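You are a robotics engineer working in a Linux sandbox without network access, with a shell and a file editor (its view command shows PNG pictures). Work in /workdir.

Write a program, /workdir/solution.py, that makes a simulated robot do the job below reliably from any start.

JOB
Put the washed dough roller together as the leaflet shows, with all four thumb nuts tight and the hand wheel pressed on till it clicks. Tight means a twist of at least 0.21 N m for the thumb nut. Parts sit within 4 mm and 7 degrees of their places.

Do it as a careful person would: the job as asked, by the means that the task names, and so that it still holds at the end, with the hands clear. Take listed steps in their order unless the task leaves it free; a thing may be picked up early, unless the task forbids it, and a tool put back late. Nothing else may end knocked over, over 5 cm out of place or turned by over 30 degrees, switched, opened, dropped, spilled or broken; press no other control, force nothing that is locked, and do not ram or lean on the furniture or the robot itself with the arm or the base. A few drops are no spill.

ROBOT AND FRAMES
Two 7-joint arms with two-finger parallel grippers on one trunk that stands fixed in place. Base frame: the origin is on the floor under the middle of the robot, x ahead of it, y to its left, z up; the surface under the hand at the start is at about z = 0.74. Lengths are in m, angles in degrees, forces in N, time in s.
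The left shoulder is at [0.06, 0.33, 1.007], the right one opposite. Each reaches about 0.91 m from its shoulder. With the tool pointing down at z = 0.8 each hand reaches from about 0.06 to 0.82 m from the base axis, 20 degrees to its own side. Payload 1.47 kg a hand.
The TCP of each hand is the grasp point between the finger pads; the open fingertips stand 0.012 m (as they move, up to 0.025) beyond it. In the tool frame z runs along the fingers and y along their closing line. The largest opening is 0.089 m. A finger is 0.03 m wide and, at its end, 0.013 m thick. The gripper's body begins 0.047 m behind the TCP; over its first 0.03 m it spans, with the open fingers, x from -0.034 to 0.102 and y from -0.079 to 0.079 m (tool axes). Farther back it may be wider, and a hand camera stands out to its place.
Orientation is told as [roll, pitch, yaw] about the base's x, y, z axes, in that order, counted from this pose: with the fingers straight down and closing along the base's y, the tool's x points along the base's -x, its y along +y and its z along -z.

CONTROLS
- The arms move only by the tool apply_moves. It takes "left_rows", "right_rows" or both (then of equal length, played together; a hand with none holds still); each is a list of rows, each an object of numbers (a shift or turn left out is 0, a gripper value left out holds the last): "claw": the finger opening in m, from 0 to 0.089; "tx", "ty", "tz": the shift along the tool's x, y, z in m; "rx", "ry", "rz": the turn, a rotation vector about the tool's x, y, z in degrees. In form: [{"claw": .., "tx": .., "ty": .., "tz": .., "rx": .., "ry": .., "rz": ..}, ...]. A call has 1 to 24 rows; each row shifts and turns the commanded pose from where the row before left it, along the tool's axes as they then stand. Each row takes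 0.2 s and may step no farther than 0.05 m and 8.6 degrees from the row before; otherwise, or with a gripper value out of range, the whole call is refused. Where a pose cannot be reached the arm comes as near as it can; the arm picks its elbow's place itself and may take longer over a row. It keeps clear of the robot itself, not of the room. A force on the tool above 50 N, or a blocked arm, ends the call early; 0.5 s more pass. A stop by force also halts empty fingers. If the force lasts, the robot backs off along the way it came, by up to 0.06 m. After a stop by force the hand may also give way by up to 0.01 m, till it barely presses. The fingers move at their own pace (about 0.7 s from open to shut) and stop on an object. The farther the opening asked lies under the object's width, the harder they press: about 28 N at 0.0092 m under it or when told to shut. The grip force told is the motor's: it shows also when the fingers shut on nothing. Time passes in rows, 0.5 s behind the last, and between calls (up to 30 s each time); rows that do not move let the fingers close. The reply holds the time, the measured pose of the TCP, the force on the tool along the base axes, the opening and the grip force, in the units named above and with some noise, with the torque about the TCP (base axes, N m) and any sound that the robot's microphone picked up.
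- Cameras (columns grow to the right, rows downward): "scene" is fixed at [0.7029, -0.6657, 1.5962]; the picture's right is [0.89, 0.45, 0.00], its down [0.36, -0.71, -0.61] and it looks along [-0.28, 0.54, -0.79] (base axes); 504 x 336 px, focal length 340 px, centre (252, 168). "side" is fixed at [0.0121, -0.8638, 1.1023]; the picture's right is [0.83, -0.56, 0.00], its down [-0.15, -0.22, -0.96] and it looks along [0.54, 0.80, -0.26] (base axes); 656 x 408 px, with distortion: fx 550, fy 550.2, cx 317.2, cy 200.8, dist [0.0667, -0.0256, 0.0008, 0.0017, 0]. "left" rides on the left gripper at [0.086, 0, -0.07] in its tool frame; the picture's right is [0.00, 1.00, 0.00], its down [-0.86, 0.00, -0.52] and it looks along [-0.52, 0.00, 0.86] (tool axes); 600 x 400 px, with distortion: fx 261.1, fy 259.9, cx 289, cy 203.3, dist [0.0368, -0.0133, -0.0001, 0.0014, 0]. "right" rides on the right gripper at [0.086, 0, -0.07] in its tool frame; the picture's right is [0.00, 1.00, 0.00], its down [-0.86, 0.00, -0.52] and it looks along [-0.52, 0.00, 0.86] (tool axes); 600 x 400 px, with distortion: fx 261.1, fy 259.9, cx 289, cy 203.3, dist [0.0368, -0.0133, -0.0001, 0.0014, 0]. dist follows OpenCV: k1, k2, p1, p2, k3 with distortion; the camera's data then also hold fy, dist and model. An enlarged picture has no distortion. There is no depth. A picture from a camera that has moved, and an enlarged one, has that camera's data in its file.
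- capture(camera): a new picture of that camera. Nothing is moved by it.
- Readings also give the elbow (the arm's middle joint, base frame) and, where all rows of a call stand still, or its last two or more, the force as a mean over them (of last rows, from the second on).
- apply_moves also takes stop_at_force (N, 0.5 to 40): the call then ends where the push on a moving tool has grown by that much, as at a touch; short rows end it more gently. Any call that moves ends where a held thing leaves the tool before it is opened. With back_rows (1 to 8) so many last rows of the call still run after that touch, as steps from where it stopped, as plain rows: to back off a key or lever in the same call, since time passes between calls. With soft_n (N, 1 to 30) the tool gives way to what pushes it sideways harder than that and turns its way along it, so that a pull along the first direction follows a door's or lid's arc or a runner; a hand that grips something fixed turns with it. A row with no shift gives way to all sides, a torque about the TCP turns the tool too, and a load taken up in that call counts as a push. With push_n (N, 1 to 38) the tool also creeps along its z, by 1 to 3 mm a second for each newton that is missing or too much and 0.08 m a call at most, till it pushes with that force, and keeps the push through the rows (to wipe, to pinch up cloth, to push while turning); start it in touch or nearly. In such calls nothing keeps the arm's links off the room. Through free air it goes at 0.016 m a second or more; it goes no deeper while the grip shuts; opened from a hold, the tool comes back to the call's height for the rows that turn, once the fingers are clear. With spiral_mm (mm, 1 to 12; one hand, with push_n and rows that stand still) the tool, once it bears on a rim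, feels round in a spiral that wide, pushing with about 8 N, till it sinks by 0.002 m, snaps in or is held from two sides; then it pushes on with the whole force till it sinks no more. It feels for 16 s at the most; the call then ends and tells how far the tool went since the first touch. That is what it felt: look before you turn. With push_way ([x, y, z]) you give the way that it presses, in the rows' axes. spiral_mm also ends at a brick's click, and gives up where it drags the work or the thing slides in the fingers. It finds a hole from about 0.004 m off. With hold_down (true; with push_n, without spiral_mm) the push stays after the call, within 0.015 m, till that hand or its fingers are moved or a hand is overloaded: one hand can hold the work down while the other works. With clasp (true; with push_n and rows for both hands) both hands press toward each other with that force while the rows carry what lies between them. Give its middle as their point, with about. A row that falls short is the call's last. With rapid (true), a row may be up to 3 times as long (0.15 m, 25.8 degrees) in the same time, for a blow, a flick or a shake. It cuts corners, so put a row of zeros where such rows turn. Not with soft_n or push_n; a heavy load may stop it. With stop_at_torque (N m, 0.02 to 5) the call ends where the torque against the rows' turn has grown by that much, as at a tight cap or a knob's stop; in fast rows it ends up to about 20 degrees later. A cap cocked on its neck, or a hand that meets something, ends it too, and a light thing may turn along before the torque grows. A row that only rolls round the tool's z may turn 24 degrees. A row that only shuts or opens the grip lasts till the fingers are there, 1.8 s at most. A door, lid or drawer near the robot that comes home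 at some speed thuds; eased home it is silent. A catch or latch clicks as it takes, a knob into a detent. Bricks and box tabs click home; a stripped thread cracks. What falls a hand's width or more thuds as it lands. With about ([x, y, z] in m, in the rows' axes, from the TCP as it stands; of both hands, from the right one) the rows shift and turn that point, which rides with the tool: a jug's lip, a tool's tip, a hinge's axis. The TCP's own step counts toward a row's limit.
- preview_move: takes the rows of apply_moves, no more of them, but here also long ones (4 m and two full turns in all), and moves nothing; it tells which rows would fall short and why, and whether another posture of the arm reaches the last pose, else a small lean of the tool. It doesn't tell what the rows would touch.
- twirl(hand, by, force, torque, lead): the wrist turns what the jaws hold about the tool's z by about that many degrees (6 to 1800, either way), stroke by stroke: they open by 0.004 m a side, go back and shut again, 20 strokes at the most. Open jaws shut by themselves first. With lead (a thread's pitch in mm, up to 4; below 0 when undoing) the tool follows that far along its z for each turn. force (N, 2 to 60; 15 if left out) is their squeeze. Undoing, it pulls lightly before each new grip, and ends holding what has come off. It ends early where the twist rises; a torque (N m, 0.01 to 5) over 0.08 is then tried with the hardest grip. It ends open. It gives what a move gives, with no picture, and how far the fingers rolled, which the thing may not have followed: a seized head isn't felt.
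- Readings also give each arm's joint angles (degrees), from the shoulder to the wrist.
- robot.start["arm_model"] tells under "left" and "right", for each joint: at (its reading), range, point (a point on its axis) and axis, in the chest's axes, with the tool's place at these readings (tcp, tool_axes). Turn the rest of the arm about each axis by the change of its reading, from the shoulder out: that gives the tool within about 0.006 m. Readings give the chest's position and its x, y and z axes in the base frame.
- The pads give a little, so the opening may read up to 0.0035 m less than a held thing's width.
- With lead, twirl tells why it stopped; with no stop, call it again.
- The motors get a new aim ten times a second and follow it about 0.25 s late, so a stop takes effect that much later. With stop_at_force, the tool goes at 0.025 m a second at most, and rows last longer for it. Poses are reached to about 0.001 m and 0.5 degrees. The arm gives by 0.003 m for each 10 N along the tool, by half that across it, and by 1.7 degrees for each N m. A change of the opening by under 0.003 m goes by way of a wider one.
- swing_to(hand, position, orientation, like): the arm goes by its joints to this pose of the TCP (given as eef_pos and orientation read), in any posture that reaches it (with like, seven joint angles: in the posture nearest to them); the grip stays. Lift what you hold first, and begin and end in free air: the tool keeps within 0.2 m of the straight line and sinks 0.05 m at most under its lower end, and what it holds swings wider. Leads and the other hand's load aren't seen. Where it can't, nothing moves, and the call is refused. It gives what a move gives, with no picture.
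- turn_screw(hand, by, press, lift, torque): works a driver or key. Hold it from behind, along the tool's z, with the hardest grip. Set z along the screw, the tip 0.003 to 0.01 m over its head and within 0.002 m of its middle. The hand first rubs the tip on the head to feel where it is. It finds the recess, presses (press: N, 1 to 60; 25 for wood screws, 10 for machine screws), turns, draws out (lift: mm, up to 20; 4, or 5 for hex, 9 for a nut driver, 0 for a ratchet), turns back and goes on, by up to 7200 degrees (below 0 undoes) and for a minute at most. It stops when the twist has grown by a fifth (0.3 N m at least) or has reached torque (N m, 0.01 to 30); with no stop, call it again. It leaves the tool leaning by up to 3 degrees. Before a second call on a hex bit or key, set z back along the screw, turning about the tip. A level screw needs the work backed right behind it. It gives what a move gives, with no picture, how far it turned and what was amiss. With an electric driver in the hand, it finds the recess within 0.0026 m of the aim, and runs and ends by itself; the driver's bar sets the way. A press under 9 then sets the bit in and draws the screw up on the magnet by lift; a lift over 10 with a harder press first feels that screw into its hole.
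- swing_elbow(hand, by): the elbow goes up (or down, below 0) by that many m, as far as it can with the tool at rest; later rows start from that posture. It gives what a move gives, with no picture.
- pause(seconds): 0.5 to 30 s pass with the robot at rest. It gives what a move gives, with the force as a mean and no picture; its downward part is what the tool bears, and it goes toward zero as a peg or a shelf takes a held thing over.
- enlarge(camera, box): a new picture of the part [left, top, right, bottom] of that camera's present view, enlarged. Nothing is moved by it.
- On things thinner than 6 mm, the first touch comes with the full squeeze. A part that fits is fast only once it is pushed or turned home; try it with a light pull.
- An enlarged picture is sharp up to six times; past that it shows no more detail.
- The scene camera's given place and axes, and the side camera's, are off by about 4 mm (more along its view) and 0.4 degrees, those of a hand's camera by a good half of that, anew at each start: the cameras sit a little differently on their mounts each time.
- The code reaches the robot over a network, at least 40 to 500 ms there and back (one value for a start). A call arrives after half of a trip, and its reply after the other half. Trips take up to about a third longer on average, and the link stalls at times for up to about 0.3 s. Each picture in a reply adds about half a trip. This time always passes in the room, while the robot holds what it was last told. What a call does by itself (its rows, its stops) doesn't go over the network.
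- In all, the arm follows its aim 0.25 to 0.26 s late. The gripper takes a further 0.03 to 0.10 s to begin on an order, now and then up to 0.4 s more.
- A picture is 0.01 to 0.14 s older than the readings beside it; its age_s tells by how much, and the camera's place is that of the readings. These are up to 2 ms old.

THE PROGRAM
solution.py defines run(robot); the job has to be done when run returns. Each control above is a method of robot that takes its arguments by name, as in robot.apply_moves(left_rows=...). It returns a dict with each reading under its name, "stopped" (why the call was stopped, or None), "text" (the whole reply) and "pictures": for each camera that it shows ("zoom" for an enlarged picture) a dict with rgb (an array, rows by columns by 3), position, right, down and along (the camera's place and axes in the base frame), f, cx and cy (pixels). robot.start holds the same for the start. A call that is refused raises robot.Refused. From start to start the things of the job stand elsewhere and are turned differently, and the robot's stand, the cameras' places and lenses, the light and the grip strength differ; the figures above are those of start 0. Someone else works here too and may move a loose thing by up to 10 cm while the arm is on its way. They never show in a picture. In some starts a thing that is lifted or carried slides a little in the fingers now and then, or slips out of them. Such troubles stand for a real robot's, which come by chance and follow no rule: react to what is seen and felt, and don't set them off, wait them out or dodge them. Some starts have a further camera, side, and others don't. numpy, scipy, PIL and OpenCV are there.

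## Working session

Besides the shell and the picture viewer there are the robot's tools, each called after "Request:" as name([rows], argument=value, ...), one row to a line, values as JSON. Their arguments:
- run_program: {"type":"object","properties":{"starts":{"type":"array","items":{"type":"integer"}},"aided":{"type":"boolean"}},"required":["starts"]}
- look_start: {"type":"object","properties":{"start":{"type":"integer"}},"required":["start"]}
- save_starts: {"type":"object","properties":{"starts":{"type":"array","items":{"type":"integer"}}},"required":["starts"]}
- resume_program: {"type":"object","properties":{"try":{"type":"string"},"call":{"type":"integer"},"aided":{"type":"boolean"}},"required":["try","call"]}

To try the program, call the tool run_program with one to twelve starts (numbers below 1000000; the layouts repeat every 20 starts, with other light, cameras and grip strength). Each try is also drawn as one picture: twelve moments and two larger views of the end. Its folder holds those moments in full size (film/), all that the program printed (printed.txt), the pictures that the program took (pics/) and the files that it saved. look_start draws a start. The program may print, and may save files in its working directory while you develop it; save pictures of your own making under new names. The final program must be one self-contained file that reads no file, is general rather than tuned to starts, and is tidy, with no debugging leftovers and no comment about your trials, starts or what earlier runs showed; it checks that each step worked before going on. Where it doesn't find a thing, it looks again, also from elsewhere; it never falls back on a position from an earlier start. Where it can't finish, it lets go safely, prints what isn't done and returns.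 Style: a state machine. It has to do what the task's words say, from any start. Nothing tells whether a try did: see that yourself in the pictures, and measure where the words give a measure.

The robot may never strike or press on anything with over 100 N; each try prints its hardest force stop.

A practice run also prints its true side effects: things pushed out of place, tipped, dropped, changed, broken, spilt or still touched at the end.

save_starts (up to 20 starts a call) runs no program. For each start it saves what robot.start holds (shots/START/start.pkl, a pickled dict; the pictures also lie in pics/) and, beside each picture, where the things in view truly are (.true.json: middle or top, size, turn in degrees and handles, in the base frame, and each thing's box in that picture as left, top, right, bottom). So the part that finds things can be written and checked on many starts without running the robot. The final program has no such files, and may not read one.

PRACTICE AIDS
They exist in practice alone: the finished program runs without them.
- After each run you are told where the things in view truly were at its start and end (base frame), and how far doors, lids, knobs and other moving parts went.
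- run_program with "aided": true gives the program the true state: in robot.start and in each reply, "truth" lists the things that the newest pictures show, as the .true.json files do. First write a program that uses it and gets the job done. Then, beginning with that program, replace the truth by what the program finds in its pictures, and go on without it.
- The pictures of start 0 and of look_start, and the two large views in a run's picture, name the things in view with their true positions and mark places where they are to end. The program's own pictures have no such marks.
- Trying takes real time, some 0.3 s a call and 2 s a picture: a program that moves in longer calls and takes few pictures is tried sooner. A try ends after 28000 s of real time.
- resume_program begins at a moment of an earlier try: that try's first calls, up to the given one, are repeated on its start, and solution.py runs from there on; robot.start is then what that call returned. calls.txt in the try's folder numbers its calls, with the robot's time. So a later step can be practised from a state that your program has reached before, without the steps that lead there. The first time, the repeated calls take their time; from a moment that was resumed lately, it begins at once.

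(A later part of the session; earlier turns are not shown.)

Request:
run_program(starts=[258,259,260,261,262,263,264,265,266,267,268,269])

```text
start 258: the program ran to its end; ended at 1057 s after 533 calls; force stops 0; side effects: none; picture: runs/031_start258/film.png
truly, at the start (base frame, m): roller base middle [0.427, 0.085, 0.821], turned -91.0 degrees; steel roller middle [0.331, 0.4, 0.769], turned -180.0 degrees; wooden roller middle [0.406, 0.41, 0.769], turned -180.0 degrees; side frame middle [0.504, -0.089, 0.81], turned -90.0 degrees; gap block middle [0.277, 0.188, 0.756], turned 48.0 degrees; top block middle [0.31, -0.135, 0.762], turned 54.0 degrees; top bar middle [0.565, 0.485, 0.761], turned -180.0 degrees; feed table middle [0.485, 0.491, 0.762], turned -90.0 degrees; side frame middle [0.504, -0.159, 0.81], turned -90.0 degrees; gap block middle [0.299, 0.134, 0.756], turned -75.0 degrees; top block middle [0.428, -0.366, 0.753], turned 37.0 degrees; top bar middle [0.565, 0.335, 0.761], turned -180.0 degrees; feed table middle [0.566, 0.055, 0.753], turned 82.0 degrees; hand wheel middle [0.504, -0.261, 0.775], turned 177.0 degrees; thumb nut middle [0.372, -0.364, 0.747], turned -108.0 degrees; thumb nut middle [0.603, -0.061, 0.747], turned 17.0 degrees
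truly, at the end (base frame, m): roller base middle [0.427, 0.085, 0.821], turned -91.0 degrees; steel roller middle [0.427, 0.075, 0.794], turned 179.0 degrees; wooden roller middle [0.426, 0.085, 0.841], turned -1.0 degrees; side frame middle [0.428, 0.169, 0.815], turned -91.0 degrees; gap block middle [0.425, 0.001, 0.818], turned 89.0 degrees; top block middle [0.427, 0.17, 0.862], turned 89.0 degrees; top bar middle [0.426, -0.001, 0.882], turned 89.0 degrees; feed table middle [0.481, 0.085, 0.817], turned -91.0 degrees; side frame middle [0.426, 0.0, 0.815], turned -91.0 degrees; gap block middle [0.428, 0.17, 0.818], turned 89.0 degrees; top block middle [0.426, 0.001, 0.862], turned 89.0 degrees; top bar middle [0.428, 0.169, 0.882], turned 89.0 degrees; feed table middle [0.373, 0.085, 0.817], turned 89.0 degrees; hand wheel middle [0.425, -0.04, 0.794], turned 0.0 degrees; thumb nut middle [0.463, 0.169, 0.894], turned -10.0 degrees; thumb nut middle [0.39, 0.0, 0.894], turned 8.0 degrees
The dough roller is put together.
sim 1057 s, real 1781 s, cpu 53 s, 533 calls, 236 MB

start 259: the program ran to its end; ended at 1322 s after 630 calls; force stops 0; side effects: none; picture: runs/031_start259/film.png
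truly, at the start (base frame, m): roller base middle [0.431, 0.146, 0.821], turned 87.0 degrees; steel roller middle [0.282, 0.471, 0.769], turned 178.0 degrees; wooden roller middle [0.357, 0.478, 0.769], turned 178.0 degrees; side frame middle [0.46, -0.04, 0.81], turned -90.0 degrees; gap block middle [0.34, -0.076, 0.765], turned -24.0 degrees; top block middle [0.546, -0.25, 0.754], turned -66.0 degrees; top bar middle [0.52, 0.546, 0.761], turned 178.0 degrees; feed table middle [0.44, 0.556, 0.762], turned -92.0 degrees; side frame middle [0.46, -0.11, 0.81], turned -90.0 degrees; gap block middle [0.309, -0.018, 0.765], turned -4.0 degrees; top block middle [0.23, -0.058, 0.754], turned 52.0 degrees; top bar middle [0.513, 0.396, 0.761], turned 178.0 degrees; feed table middle [0.433, 0.394, 0.762], turned -92.0 degrees; hand wheel middle [0.46, -0.212, 0.775], turned 178.0 degrees; thumb nut middle [0.443, -0.283, 0.752], turned -110.0 degrees; thumb nut middle [0.387, -0.268, 0.756], turned 1.0 degrees
truly, at the end (base frame, m): roller base middle [0.431, 0.146, 0.821], turned 87.0 degrees; steel roller middle [0.43, 0.137, 0.794], turned 177.0 degrees; wooden roller middle [0.43, 0.146, 0.841], turned -3.0 degrees; side frame middle [0.435, 0.231, 0.815], turned -93.0 degrees; gap block middle [0.426, 0.061, 0.818], turned -93.0 degrees; top block middle [0.427, 0.061, 0.862], turned -93.0 degrees; top bar middle [0.427, 0.061, 0.882], turned 87.0 degrees; feed table middle [0.377, 0.149, 0.817], turned -92.0 degrees; side frame middle [0.427, 0.061, 0.815], turned -93.0 degrees; gap block middle [0.435, 0.232, 0.818], turned 87.0 degrees; top block middle [0.435, 0.231, 0.862], turned 87.0 degrees; top bar middle [0.436, 0.23, 0.882], turned 87.0 degrees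; feed table middle [0.485, 0.142, 0.817], turned -93.0 degrees; hand wheel middle [0.424, 0.022, 0.794], turned -2.0 degrees; thumb nut middle [0.399, 0.232, 0.894], turned 103.0 degrees; thumb nut middle [0.39, 0.063, 0.894], turned 49.0 degrees
Trouble in trying to bring it before its seat: the side frame has left the fingers
The dough roller is put together.
sim 1322 s, real 2181 s, cpu 112 s, 630 calls, 289 MB

start 260: the program ran to its end; ended at 1425 s after 676 calls; force stops 0; side effects: none; picture: runs/031_start260/film.png
truly, at the start (base frame, m): roller base middle [0.379, -0.058, 0.821], turned 95.0 degrees; steel roller middle [0.381, 0.25, 0.769], turned -180.0 degrees; wooden roller middle [0.456, 0.26, 0.769], turned -180.0 degrees; side frame middle [0.56, -0.24, 0.81], turned -90.0 degrees; gap block middle [0.469, -0.375, 0.765], turned -102.0 degrees; top block middle [0.732, -0.353, 0.753], turned -149.0 degrees; top bar middle [0.615, 0.335, 0.761], turned -180.0 degrees; feed table middle [0.734, 0.276, 0.753], turned 73.0 degrees; side frame middle [0.56, -0.31, 0.81], turned -90.0 degrees; gap block middle [0.518, -0.172, 0.756], turned 53.0 degrees; top block middle [0.424, -0.296, 0.762], turned 27.0 degrees; top bar middle [0.615, 0.185, 0.761], turned -180.0 degrees; feed table middle [0.537, 0.288, 0.762], turned -99.0 degrees; hand wheel middle [0.561, -0.412, 0.775], turned 178.0 degrees; thumb nut middle [0.69, -0.294, 0.747], turned -169.0 degrees; thumb nut middle [0.575, -0.117, 0.747], turned -59.0 degrees
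truly, at the end (base frame, m): roller base middle [0.379, -0.058, 0.821], turned 95.0 degrees; steel roller middle [0.378, -0.049, 0.794], turned 5.0 degrees; wooden roller middle [0.38, -0.057, 0.841], turned -176.0 degrees; side frame middle [0.386, -0.143, 0.815], turned -85.0 degrees; gap block middle [0.372, 0.027, 0.818], turned -86.0 degrees; top block middle [0.373, 0.027, 0.862], turned -86.0 degrees; top bar middle [0.387, -0.143, 0.882], turned 95.0 degrees; feed table middle [0.326, -0.063, 0.817], turned 95.0 degrees; side frame middle [0.373, 0.027, 0.815], turned -86.0 degrees; gap block middle [0.386, -0.143, 0.818], turned 95.0 degrees; top block middle [0.386, -0.142, 0.862], turned 95.0 degrees; top bar middle [0.373, 0.026, 0.882], turned -85.0 degrees; feed table middle [0.432, -0.054, 0.817], turned -85.0 degrees; hand wheel middle [0.369, 0.065, 0.794], turned -175.0 degrees; thumb nut middle [0.35, -0.146, 0.894], turned -19.0 degrees; thumb nut middle [0.336, 0.024, 0.894], turned -45.0 degrees
Trouble in trying to take the part: the thumb nut is no longer there
Trouble in trying to bring it before its seat: the thumb nut has left the fingers
The dough roller is put together.
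sim 1424 s, real 2238 s, cpu 69 s, 676 calls, 279 MB

start 261: the program ran to its end; ended at 1085 s after 541 calls; force stops 0; side effects: none; picture: runs/031_start261/film.png
truly, at the start (base frame, m): roller base middle [0.49, 0.089, 0.821], turned 12.0 degrees; steel roller middle [0.381, 0.4, 0.769], turned -180.0 degrees; wooden roller middle [0.456, 0.41, 0.769], turned -180.0 degrees; side frame middle [0.56, -0.09, 0.81], turned -90.0 degrees; gap block middle [0.562, -0.348, 0.756], turned -31.0 degrees; top block middle [0.324, -0.01, 0.753], turned 41.0 degrees; top bar middle [0.615, 0.485, 0.761], turned -180.0 degrees; feed table middle [0.535, 0.491, 0.762], turned -90.0 degrees; side frame middle [0.56, -0.16, 0.81], turned -90.0 degrees; gap block middle [0.474, -0.065, 0.765], turned 168.0 degrees; top block middle [0.321, -0.224, 0.753], turned -73.0 degrees; top bar middle [0.615, 0.335, 0.761], turned -180.0 degrees; feed table middle [0.492, 0.27, 0.762], turned 179.0 degrees; hand wheel middle [0.561, -0.262, 0.775], turned 178.0 degrees; thumb nut middle [0.325, -0.072, 0.747], turned 134.0 degrees; thumb nut middle [0.47, -0.241, 0.756], turned -93.0 degrees
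truly, at the end (base frame, m): roller base middle [0.49, 0.088, 0.821], turned 12.0 degrees; steel roller middle [0.481, 0.086, 0.794], turned 102.0 degrees; wooden roller middle [0.491, 0.087, 0.841], turned 102.0 degrees; side frame middle [0.406, 0.071, 0.815], turned -168.0 degrees; gap block middle [0.573, 0.106, 0.818], turned 12.0 degrees; top block middle [0.407, 0.071, 0.862], turned 12.0 degrees; top bar middle [0.573, 0.106, 0.882], turned 12.0 degrees; feed table middle [0.479, 0.141, 0.817], turned -169.0 degrees; side frame middle [0.573, 0.105, 0.815], turned -168.0 degrees; gap block middle [0.407, 0.071, 0.818], turned -168.0 degrees; top block middle [0.573, 0.105, 0.862], turned -168.0 degrees; top bar middle [0.406, 0.07, 0.882], turned 12.0 degrees; feed table middle [0.501, 0.036, 0.817], turned -168.0 degrees; hand wheel middle [0.368, 0.063, 0.794], turned -78.0 degrees; thumb nut middle [0.414, 0.036, 0.894], turned 156.0 degrees; thumb nut middle [0.58, 0.07, 0.894], turned -102.0 degrees
The dough roller is put together.
sim 1085 s, real 1866 s, cpu 56 s, 541 calls, 227 MB

start 262: the program ran to its end; ended at 1180 s after 592 calls; force stops 0; side effects: none; picture: runs/031_start262/film.png
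truly, at the start (base frame, m): roller base middle [0.42, 0.16, 0.821], turned -90.0 degrees; steel roller middle [0.333, 0.448, 0.769], turned 180.0 degrees; wooden roller middle [0.408, 0.459, 0.769], turned 180.0 degrees; side frame middle [0.51, -0.04, 0.81], turned -90.0 degrees; gap block middle [0.295, -0.314, 0.756], turned 25.0 degrees; top block middle [0.292, 0.11, 0.753], turned 156.0 degrees; top bar middle [0.568, 0.533, 0.761], turned 180.0 degrees; feed table middle [0.511, 0.566, 0.762], turned 92.0 degrees; side frame middle [0.51, -0.11, 0.81], turned -90.0 degrees; gap block middle [0.276, -0.26, 0.756], turned 146.0 degrees; top block middle [0.424, -0.054, 0.762], turned 25.0 degrees; top bar middle [0.567, 0.383, 0.761], turned 180.0 degrees; feed table middle [0.487, 0.377, 0.762], turned -90.0 degrees; hand wheel middle [0.511, -0.212, 0.775], turned 178.0 degrees; thumb nut middle [0.437, -0.309, 0.747], turned -173.0 degrees; thumb nut middle [0.583, 0.219, 0.747], turned 101.0 degrees
truly, at the end (base frame, m): roller base middle [0.42, 0.16, 0.821], turned -90.0 degrees; steel roller middle [0.421, 0.151, 0.794], turned 180.0 degrees; wooden roller middle [0.419, 0.161, 0.841], turned 0.0 degrees; side frame middle [0.42, 0.245, 0.815], turned -90.0 degrees; gap block middle [0.42, 0.076, 0.818], turned 90.0 degrees; top block middle [0.42, 0.076, 0.862], turned 90.0 degrees; top bar middle [0.421, 0.075, 0.882], turned 90.0 degrees; feed table middle [0.367, 0.16, 0.817], turned 90.0 degrees; side frame middle [0.42, 0.076, 0.815], turned -90.0 degrees; gap block middle [0.419, 0.246, 0.818], turned -90.0 degrees; top block middle [0.42, 0.245, 0.862], turned 90.0 degrees; top bar middle [0.421, 0.246, 0.882], turned 90.0 degrees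; feed table middle [0.475, 0.161, 0.817], turned -90.0 degrees; hand wheel middle [0.42, 0.036, 0.794], turned 180.0 degrees; thumb nut middle [0.456, 0.245, 0.894], turned 132.0 degrees; thumb nut middle [0.456, 0.075, 0.894], turned 89.0 degrees
Trouble in trying to move a neighbour out of the part's way: there is no way to bring the thumb nut to its seat
The dough roller is put together.
sim 1180 s, real 1968 s, cpu 69 s, 592 calls, 247 MB

start 263: the program ran to its end; ended at 1206 s after 614 calls; force stops 0; side effects: none; picture: runs/031_start263/film.png
truly, at the start (base frame, m): roller base middle [0.473, -0.01, 0.821], turned 166.0 degrees; steel roller middle [0.381, 0.25, 0.769], turned -180.0 degrees; wooden roller middle [0.456, 0.26, 0.769], turned -180.0 degrees; side frame middle [0.56, -0.24, 0.81], turned -90.0 degrees; gap block middle [0.426, -0.218, 0.765], turned -179.0 degrees; top block middle [0.645, -0.351, 0.755], turned 24.0 degrees; top bar middle [0.615, 0.335, 0.761], turned -180.0 degrees; feed table middle [0.535, 0.341, 0.762], turned -90.0 degrees; side frame middle [0.56, -0.31, 0.81], turned -90.0 degrees; gap block middle [0.328, -0.299, 0.756], turned 126.0 degrees; top block middle [0.367, -0.145, 0.753], turned -102.0 degrees; top bar middle [0.615, 0.185, 0.761], turned -180.0 degrees; feed table middle [0.535, 0.179, 0.762], turned -90.0 degrees; hand wheel middle [0.561, -0.412, 0.775], turned 178.0 degrees; thumb nut middle [0.445, -0.449, 0.756], turned -44.0 degrees; thumb nut middle [0.556, -0.165, 0.747], turned -27.0 degrees
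truly, at the end (base frame, m): roller base middle [0.473, -0.011, 0.821], turned 166.0 degrees; steel roller middle [0.465, -0.009, 0.794], turned 75.0 degrees; wooden roller middle [0.474, -0.011, 0.841], turned -104.0 degrees; side frame middle [0.391, 0.01, 0.815], turned -14.0 degrees; gap block middle [0.392, 0.009, 0.818], turned 166.0 degrees; top block middle [0.556, -0.032, 0.862], turned 166.0 degrees; top bar middle [0.556, -0.032, 0.882], turned -14.0 degrees; feed table middle [0.487, 0.042, 0.817], turned 166.0 degrees; side frame middle [0.556, -0.032, 0.815], turned -14.0 degrees; gap block middle [0.556, -0.033, 0.818], turned 166.0 degrees; top block middle [0.392, 0.01, 0.862], turned -14.0 degrees; top bar middle [0.391, 0.01, 0.882], turned 166.0 degrees; feed table middle [0.459, -0.062, 0.817], turned -14.0 degrees; hand wheel middle [0.354, 0.019, 0.794], turned 75.0 degrees; thumb nut middle [0.564, 0.004, 0.894], turned 23.0 degrees; thumb nut middle [0.399, 0.045, 0.894], turned -59.0 degrees
Trouble in trying to bring it before its seat: the top bar has left the fingers
The dough roller is put together.
sim 1206 s, real 2035 s, cpu 61 s, 614 calls, 266 MB

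start 264: the program ran to its end; ended at 1282 s after 653 calls; force stops 0; side effects: none; picture: runs/031_start264/film.png
truly, at the start (base frame, m): roller base middle [0.408, 0.004, 0.821], turned -86.0 degrees; steel roller middle [0.333, 0.282, 0.769], turned -173.0 degrees; wooden roller middle [0.406, 0.301, 0.769], turned -173.0 degrees; side frame middle [0.51, -0.19, 0.81], turned -90.0 degrees; gap block middle [0.532, -0.111, 0.754], turned 78.0 degrees; top block middle [0.426, -0.242, 0.762], turned -143.0 degrees; top bar middle [0.555, 0.394, 0.761], turned -173.0 degrees; feed table middle [0.708, 0.349, 0.753], turned 44.0 degrees; side frame middle [0.51, -0.26, 0.81], turned -90.0 degrees; gap block middle [0.521, -0.032, 0.756], turned -13.0 degrees; top block middle [0.421, -0.165, 0.762], turned 32.0 degrees; top bar middle [0.573, 0.245, 0.761], turned -173.0 degrees; feed table middle [0.494, 0.23, 0.762], turned -83.0 degrees; hand wheel middle [0.511, -0.362, 0.775], turned 178.0 degrees; thumb nut middle [0.29, 0.056, 0.747], turned 119.0 degrees; thumb nut middle [0.589, -0.392, 0.751], turned -56.0 degrees
truly, at the end (base frame, m): roller base middle [0.408, 0.004, 0.821], turned -86.0 degrees; steel roller middle [0.409, -0.005, 0.794], turned -176.0 degrees; wooden roller middle [0.408, 0.005, 0.841], turned -176.0 degrees; side frame middle [0.413, -0.081, 0.815], turned -86.0 degrees; top block middle [0.413, -0.08, 0.862], turned -86.0 degrees; top bar middle [0.413, -0.081, 0.882], turned 94.0 degrees; feed table middle [0.355, 0.0, 0.817], turned 94.0 degrees; side frame middle [0.402, 0.089, 0.815], turned -86.0 degrees; gap block middle [0.413, -0.08, 0.818], turned -86.0 degrees; top block middle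 [0.402, 0.09, 0.862], turned 94.0 degrees; top bar middle [0.403, 0.089, 0.882], turned -86.0 degrees; feed table middle [0.463, 0.006, 0.817], turned -86.0 degrees; hand wheel middle [0.416, -0.119, 0.794], turned 4.0 degrees; thumb nut middle [0.367, 0.086, 0.894], turned 76.0 degrees; thumb nut middle [0.378, -0.083, 0.894], turned -40.0 degrees; thumb nut middle [0.438, 0.091, 0.894], turned -88.0 degrees
Trouble in trying to take the part: the fingers did not close on the gap block as they should
Trouble in trying to bring it before its seat: the gap block cannot be brought home in this grip
The dough roller is put together.
sim 1282 s, real 2082 s, cpu 82 s, 653 calls, 260 MB

start 265: the program ran to its end; ended at 1151 s after 602 calls; force stops 0; side effects: none; picture: runs/031_start265/film.png
truly, at the start (base frame, m): roller base middle [0.548, 0.062, 0.821], turned 11.0 degrees; steel roller middle [0.431, 0.35, 0.769], turned -180.0 degrees; wooden roller middle [0.506, 0.36, 0.769], turned -180.0 degrees; side frame middle [0.61, -0.14, 0.81], turned -90.0 degrees; gap block middle [0.396, -0.035, 0.756], turned 92.0 degrees; top block middle [0.697, -0.248, 0.754], turned 97.0 degrees; top bar middle [0.665, 0.435, 0.761], turned -180.0 degrees; feed table middle [0.805, 0.417, 0.753], turned -56.0 degrees; side frame middle [0.61, -0.21, 0.81], turned -90.0 degrees; gap block middle [0.505, -0.394, 0.757], turned 169.0 degrees; top block middle [0.678, -0.316, 0.762], turned -49.0 degrees; top bar middle [0.665, 0.285, 0.761], turned -180.0 degrees; feed table middle [0.585, 0.279, 0.762], turned -90.0 degrees; hand wheel middle [0.611, -0.312, 0.775], turned 178.0 degrees; thumb nut middle [0.705, -0.002, 0.747], turned 6.0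 degrees; thumb nut middle [0.586, -0.394, 0.747], turned 25.0 degrees
truly, at the end (base frame, m): roller base middle [0.548, 0.062, 0.821], turned 11.0 degrees; steel roller middle [0.539, 0.059, 0.794], turned 101.0 degrees; wooden roller middle [0.548, 0.06, 0.841], turned 101.0 degrees; side frame middle [0.464, 0.045, 0.815], turned 11.0 degrees; gap block middle [0.465, 0.045, 0.818], turned 11.0 degrees; top block middle [0.465, 0.046, 0.862], turned -169.0 degrees; top bar middle [0.632, 0.077, 0.882], turned 11.0 degrees; feed table middle [0.558, 0.009, 0.817], turned 11.0 degrees; side frame middle [0.631, 0.077, 0.815], turned -169.0 degrees; gap block middle [0.632, 0.077, 0.818], turned 11.0 degrees; top block middle [0.632, 0.078, 0.862], turned -169.0 degrees; top bar middle [0.466, 0.045, 0.882], turned -169.0 degrees; feed table middle [0.539, 0.115, 0.817], turned -169.0 degrees; hand wheel middle [0.427, 0.037, 0.794], turned 100.0 degrees; thumb nut middle [0.625, 0.113, 0.894], turned -60.0 degrees; thumb nut middle [0.639, 0.043, 0.894], turned -62.0 degrees
The dough roller is put together.
sim 1151 s, real 1951 s, cpu 65 s, 602 calls, 229 MB

start 266: the program ran to its end; ended at 1219 s after 538 calls; force stops 0; side effects: none; picture: runs/031_start266/film.png
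truly, at the start (base frame, m): roller base middle [0.387, 0.075, 0.821], turned 28.0 degrees; steel roller middle [0.334, 0.368, 0.769], turned -176.0 degrees; wooden roller middle [0.408, 0.384, 0.769], turned -176.0 degrees; side frame middle [0.51, -0.14, 0.81], turned -90.0 degrees; gap block middle [0.565, 0.088, 0.756], turned 43.0 degrees; top block middle [0.532, -0.391, 0.754], turned -174.0 degrees; top bar middle [0.561, 0.471, 0.761], turned -176.0 degrees; feed table middle [0.481, 0.471, 0.762], turned -86.0 degrees; side frame middle [0.51, -0.21, 0.81], turned -90.0 degrees; gap block middle [0.358, -0.184, 0.765], turned 16.0 degrees; top block middle [0.311, -0.309, 0.762], turned 158.0 degrees; top bar middle [0.573, 0.322, 0.761], turned -176.0 degrees; feed table middle [0.493, 0.309, 0.762], turned -86.0 degrees; hand wheel middle [0.511, -0.312, 0.775], turned 178.0 degrees; thumb nut middle [0.595, -0.042, 0.747], turned -27.0 degrees; thumb nut middle [0.64, -0.248, 0.747], turned 135.0 degrees
truly, at the end (base frame, m): roller base middle [0.387, 0.075, 0.821], turned 28.0 degrees; steel roller middle [0.38, 0.071, 0.794], turned 118.0 degrees; wooden roller middle [0.389, 0.076, 0.841], turned 118.0 degrees; side frame middle [0.311, 0.035, 0.815], turned -152.0 degrees; gap block middle [0.312, 0.035, 0.818], turned 28.0 degrees; top block middle [0.463, 0.116, 0.862], turned 29.0 degrees; top bar middle [0.462, 0.115, 0.882], turned 29.0 degrees; feed table middle [0.413, 0.027, 0.817], turned -151.0 degrees; side frame middle [0.463, 0.116, 0.815], turned 28.0 degrees; gap block middle [0.463, 0.116, 0.818], turned 28.0 degrees; top block middle [0.312, 0.035, 0.862], turned -152.0 degrees; top bar middle [0.313, 0.035, 0.882],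 turned -152.0 degrees; feed table middle [0.362, 0.122, 0.817], turned -152.0 degrees; hand wheel middle [0.279, 0.017, 0.794], turned 118.0 degrees; thumb nut middle [0.295, 0.066, 0.894], turned -42.0 degrees; thumb nut middle [0.479, 0.084, 0.894], turned 133.0 degrees
The dough roller is put together.
sim 1219 s, real 1959 s, cpu 56 s, 538 calls, 230 MB

start 267: the program ran to its end; ended at 1073 s after 574 calls; force stops 0; side effects: none; picture: runs/031_start267/film.png
truly, at the start (base frame, m): roller base middle [0.463, 0.06, 0.821], turned -89.0 degrees; steel roller middle [0.381, 0.35, 0.769], turned -180.0 degrees; wooden roller middle [0.456, 0.36, 0.769], turned -180.0 degrees; side frame middle [0.56, -0.14, 0.81], turned -90.0 degrees; gap block middle [0.582, -0.027, 0.756], turned -46.0 degrees; top block middle [0.457, -0.137, 0.762], turned 142.0 degrees; top bar middle [0.615, 0.435, 0.761], turned -180.0 degrees; feed table middle [0.535, 0.441, 0.762], turned -90.0 degrees; side frame middle [0.56, -0.21, 0.81], turned -90.0 degrees; gap block middle [0.605, 0.048, 0.756], turned 87.0 degrees; top block middle [0.398, -0.419, 0.753], turned -38.0 degrees; top bar middle [0.615, 0.285, 0.761], turned -180.0 degrees; feed table middle [0.345, 0.142, 0.758], turned 91.0 degrees; hand wheel middle [0.561, -0.312, 0.775], turned 178.0 degrees; thumb nut middle [0.325, -0.168, 0.747], turned -64.0 degrees; thumb nut middle [0.345, -0.04, 0.747], turned 34.0 degrees
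truly, at the end (base frame, m): roller base middle [0.463, 0.06, 0.821], turned -89.0 degrees; steel roller middle [0.463, 0.051, 0.794], turned -179.0 degrees; wooden roller middle [0.462, 0.06, 0.841], turned 1.0 degrees; side frame middle [0.464, -0.026, 0.815], turned -89.0 degrees; gap block middle [0.464, -0.025, 0.818], turned -89.0 degrees; top block middle [0.461, 0.145, 0.862], turned -89.0 degrees; top bar middle [0.465, -0.025, 0.882], turned 91.0 degrees; feed table middle [0.517, 0.061, 0.817], turned -89.0 degrees; side frame middle [0.461, 0.145, 0.815], turned -89.0 degrees; gap block middle [0.461, 0.146, 0.818], turned 91.0 degrees; top block middle [0.463, -0.025, 0.862], turned -89.0 degrees; top bar middle [0.463, 0.145, 0.882], turned -89.0 degrees; feed table middle [0.409, 0.058, 0.817], turned 91.0 degrees; hand wheel middle [0.465, -0.063, 0.794], turned 1.0 degrees; thumb nut middle [0.428, -0.026, 0.894], turned -40.0 degrees; thumb nut middle [0.5, -0.025, 0.894], turned -29.0 degrees
The dough roller is put together.
sim 1073 s, real 1817 s, cpu 54 s, 574 calls, 234 MB

start 268: the program ran to its end; ended at 1136 s after 602 calls; force stops 0; side effects: none; picture: runs/031_start268/film.png
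truly, at the start (base frame, m): roller base middle [0.469, 0.095, 0.821], turned -131.0 degrees; steel roller middle [0.331, 0.4, 0.769], turned -180.0 degrees; wooden roller middle [0.406, 0.41, 0.769], turned -180.0 degrees; side frame middle [0.51, -0.09, 0.81], turned -90.0 degrees; gap block middle [0.28, -0.221, 0.757], turned -100.0 degrees; top block middle [0.625, -0.129, 0.753], turned -168.0 degrees; top bar middle [0.565, 0.485, 0.761], turned -180.0 degrees; feed table middle [0.485, 0.491, 0.762], turned -90.0 degrees; side frame middle [0.51, -0.16, 0.81], turned -90.0 degrees; gap block middle [0.396, -0.208, 0.765], turned 104.0 degrees; top block middle [0.544, -0.198, 0.762], turned -87.0 degrees; top bar middle [0.565, 0.335, 0.761], turned -180.0 degrees; feed table middle [0.485, 0.329, 0.762], turned -90.0 degrees; hand wheel middle [0.511, -0.262, 0.775], turned 178.0 degrees; thumb nut middle [0.674, -0.141, 0.747], turned 90.0 degrees; thumb nut middle [0.299, -0.039, 0.747], turned -5.0 degrees
truly, at the end (base frame, m): roller base middle [0.469, 0.095, 0.821], turned -131.0 degrees; steel roller middle [0.464, 0.088, 0.794], turned 139.0 degrees; wooden roller middle [0.469, 0.097, 0.841], turned -41.0 degrees; side frame middle [0.414, 0.032, 0.815], turned -131.0 degrees; gap block middle [0.526, 0.16, 0.818], turned -131.0 degrees; top block middle [0.415, 0.032, 0.862], turned 49.0 degrees; top bar middle [0.526, 0.159, 0.882], turned 49.0 degrees; feed table middle [0.429, 0.13, 0.817], turned -131.0 degrees; side frame middle [0.525, 0.159, 0.815], turned -131.0 degrees; gap block middle [0.413, 0.032, 0.818], turned 49.0 degrees; top block middle [0.526, 0.16, 0.862], turned -131.0 degrees; top bar middle [0.413, 0.031, 0.882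], turned 49.0 degrees; feed table middle [0.51, 0.059, 0.817], turned -131.0 degrees; hand wheel middle [0.388, 0.002, 0.794], turned 138.0 degrees; thumb nut middle [0.552, 0.136, 0.894], turned 14.0 degrees; thumb nut middle [0.441, 0.008, 0.894], turned -53.0 degrees
The dough roller is put together.
sim 1136 s, real 1904 s, cpu 58 s, 602 calls, 237 MB

start 269: the program ran to its end; ended at 1596 s after 690 calls; force stops 0; side effects: none; picture: runs/031_start269/film.png
truly, at the start (base frame, m): roller base middle [0.414, 0.099, 0.821], turned 90.0 degrees; steel roller middle [0.333, 0.408, 0.769], turned 174.0 degrees; wooden roller middle [0.409, 0.41, 0.769], turned 174.0 degrees; side frame middle [0.51, -0.09, 0.81], turned -90.0 degrees; gap block middle [0.311, -0.298, 0.765], turned 165.0 degrees; top block middle [0.389, -0.173, 0.762], turned -25.0 degrees; top bar middle [0.576, 0.468, 0.761], turned 174.0 degrees; feed table middle [0.497, 0.482, 0.762], turned -96.0 degrees; side frame middle [0.51, -0.16, 0.81], turned -90.0 degrees; gap block middle [0.367, -0.293, 0.765], turned 130.0 degrees; top block middle [0.293, -0.371, 0.753], turned 70.0 degrees; top bar middle [0.559, 0.318, 0.761], turned 174.0 degrees; feed table middle [0.575, 0.103, 0.753], turned 112.0 degrees; hand wheel middle [0.511, -0.262, 0.775], turned 178.0 degrees; thumb nut middle [0.425, -0.362, 0.747], turned 71.0 degrees; thumb nut middle [0.659, -0.122, 0.747], turned 149.0 degrees
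truly, at the end (base frame, m): roller base middle [0.414, 0.099, 0.821], turned 90.0 degrees; steel roller middle [0.414, 0.091, 0.794], turned -180.0 degrees; wooden roller middle [0.413, 0.1, 0.841], turned 1.0 degrees; side frame middle [0.413, 0.185, 0.815], turned -90.0 degrees; gap block middle [0.413, 0.186, 0.818], turned 90.0 degrees; top block middle [0.414, 0.015, 0.862], turned -90.0 degrees; top bar middle [0.413, 0.015, 0.882], turned 90.0 degrees; feed table middle [0.468, 0.1, 0.817], turned -90.0 degrees; side frame middle [0.415, 0.015, 0.815], turned -90.0 degrees; gap block middle [0.414, 0.015, 0.818], turned 90.0 degrees; top block middle [0.412, 0.185, 0.862], turned 90.0 degrees; top bar middle [0.413, 0.185, 0.882], turned 90.0 degrees; feed table middle [0.36, 0.1, 0.817], turned 90.0 degrees; hand wheel middle [0.414, -0.024, 0.794], turned 0.0 degrees; thumb nut middle [0.45, 0.184, 0.894], turned 141.0 degrees; thumb nut middle [0.378, 0.184, 0.894], turned 70.0 degrees
Trouble in trying to take the part: the fingers met something on their way to the top block
Trouble in trying to bring it before its seat: the thumb nut has left the fingers
Trouble in trying to see that the part sits right: the thumb nut is not in its seat
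The dough roller is put together.
sim 1596 s, real 2409 s, cpu 74 s, 690 calls, 260 MB
```

```bash
cd /workdir; ls; ls src dev; wc -l src/*.py solution.py; cat build.sh; ls runs | tail -30
```

```text
__pycache__
build.sh
dev
pics
runs
shots
solution.py
src
start0
dev:
all.py
brief.py
c2a.txt
c2b.txt
calib_try.py
cfgA.py
cfgB.py
cfgC.py
collect.py
collect_drops.py
dims.py
dims_state.pkl
drops.py
e1.py
lg.sh
lib0.py
lib1.py
mos.py
n2a.txt
n2b.txt
off.py
p1.py
p2.py
p3.py
p4.py
p5.py
p6.py
proto_lib.py
rec.py
s7
shim.py
show.py
slides.py
src_018
src_022
src_025
src_031
src_v0
stack.py
sub.py
surveys.py
t1.py
t2.py
t3.py
t4.py
t5.py
t_block.py
t_c1.py
t_c2.py
t_c3.py
t_c4.py
t_cal.py
t_cal2.py
t_chart.py
t_d.py
t_drop0.py
t_drop1.py
t_drop2.py
t_drop3.py
t_find.py
t_flip.py
t_later.py
t_leaf.py
t_lean.py
t_lean2.py
t_lean3.py
t_m.py
t_mc.py
t_n1.py
t_n2.py
t_n3.py
t_nut.py
t_o.py
t_or.py
t_plan.py
t_plan2.py
t_replan.py
t_scene.py
t_scene2.py
t_show.py
t_small.py
t_sup.py
t_sup2.py
t_sw.py
t_sw2.py
t_why.py
t_z.py
tile.py
tile_left0.png
tile_left1.png
tile_right0.png
tile_right1.png
tile_scene0.png
tile_scene1.png
times.py
v.png
v0.png
v5.png

src:
00_head.py
10_shapes.py
11_parts.py
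20_arm.py
30_camera.py
32_fit.py
34_find.py
36_relief.py
40_scene.py
45_plan.py
50_job.py
   116 src/00_head.py
   134 src/10_shapes.py
   288 src/11_parts.py
   176 src/20_arm.py
   136 src/30_camera.py
   216 src/32_fit.py
   218 src/34_find.py
    77 src/36_relief.py
   222 src/40_scene.py
   149 src/45_plan.py
   535 src/50_job.py
  2363 solution.py
  4630 total
#!/bin/bash
# build.sh [extra files...] : src/*.py (+ extras) -> solution.py
cd /workdir; cat src/[0-9]*.py "$@" > solution.py; python -m py_compile solution.py && wc -l solution.py
028_start214
028_start215
029_start228
029_start229
029_start230
029_start231
029_start234
029_start235
030_start248
030_start249
030_start250
030_start251
030_start252
030_start253
030_start254
030_start255
030_start256
030_start257
031_start258
031_start259
031_start260
031_start261
031_start262
031_start263
031_start264
031_start265
031_start266
031_start267
031_start268
031_start269
```

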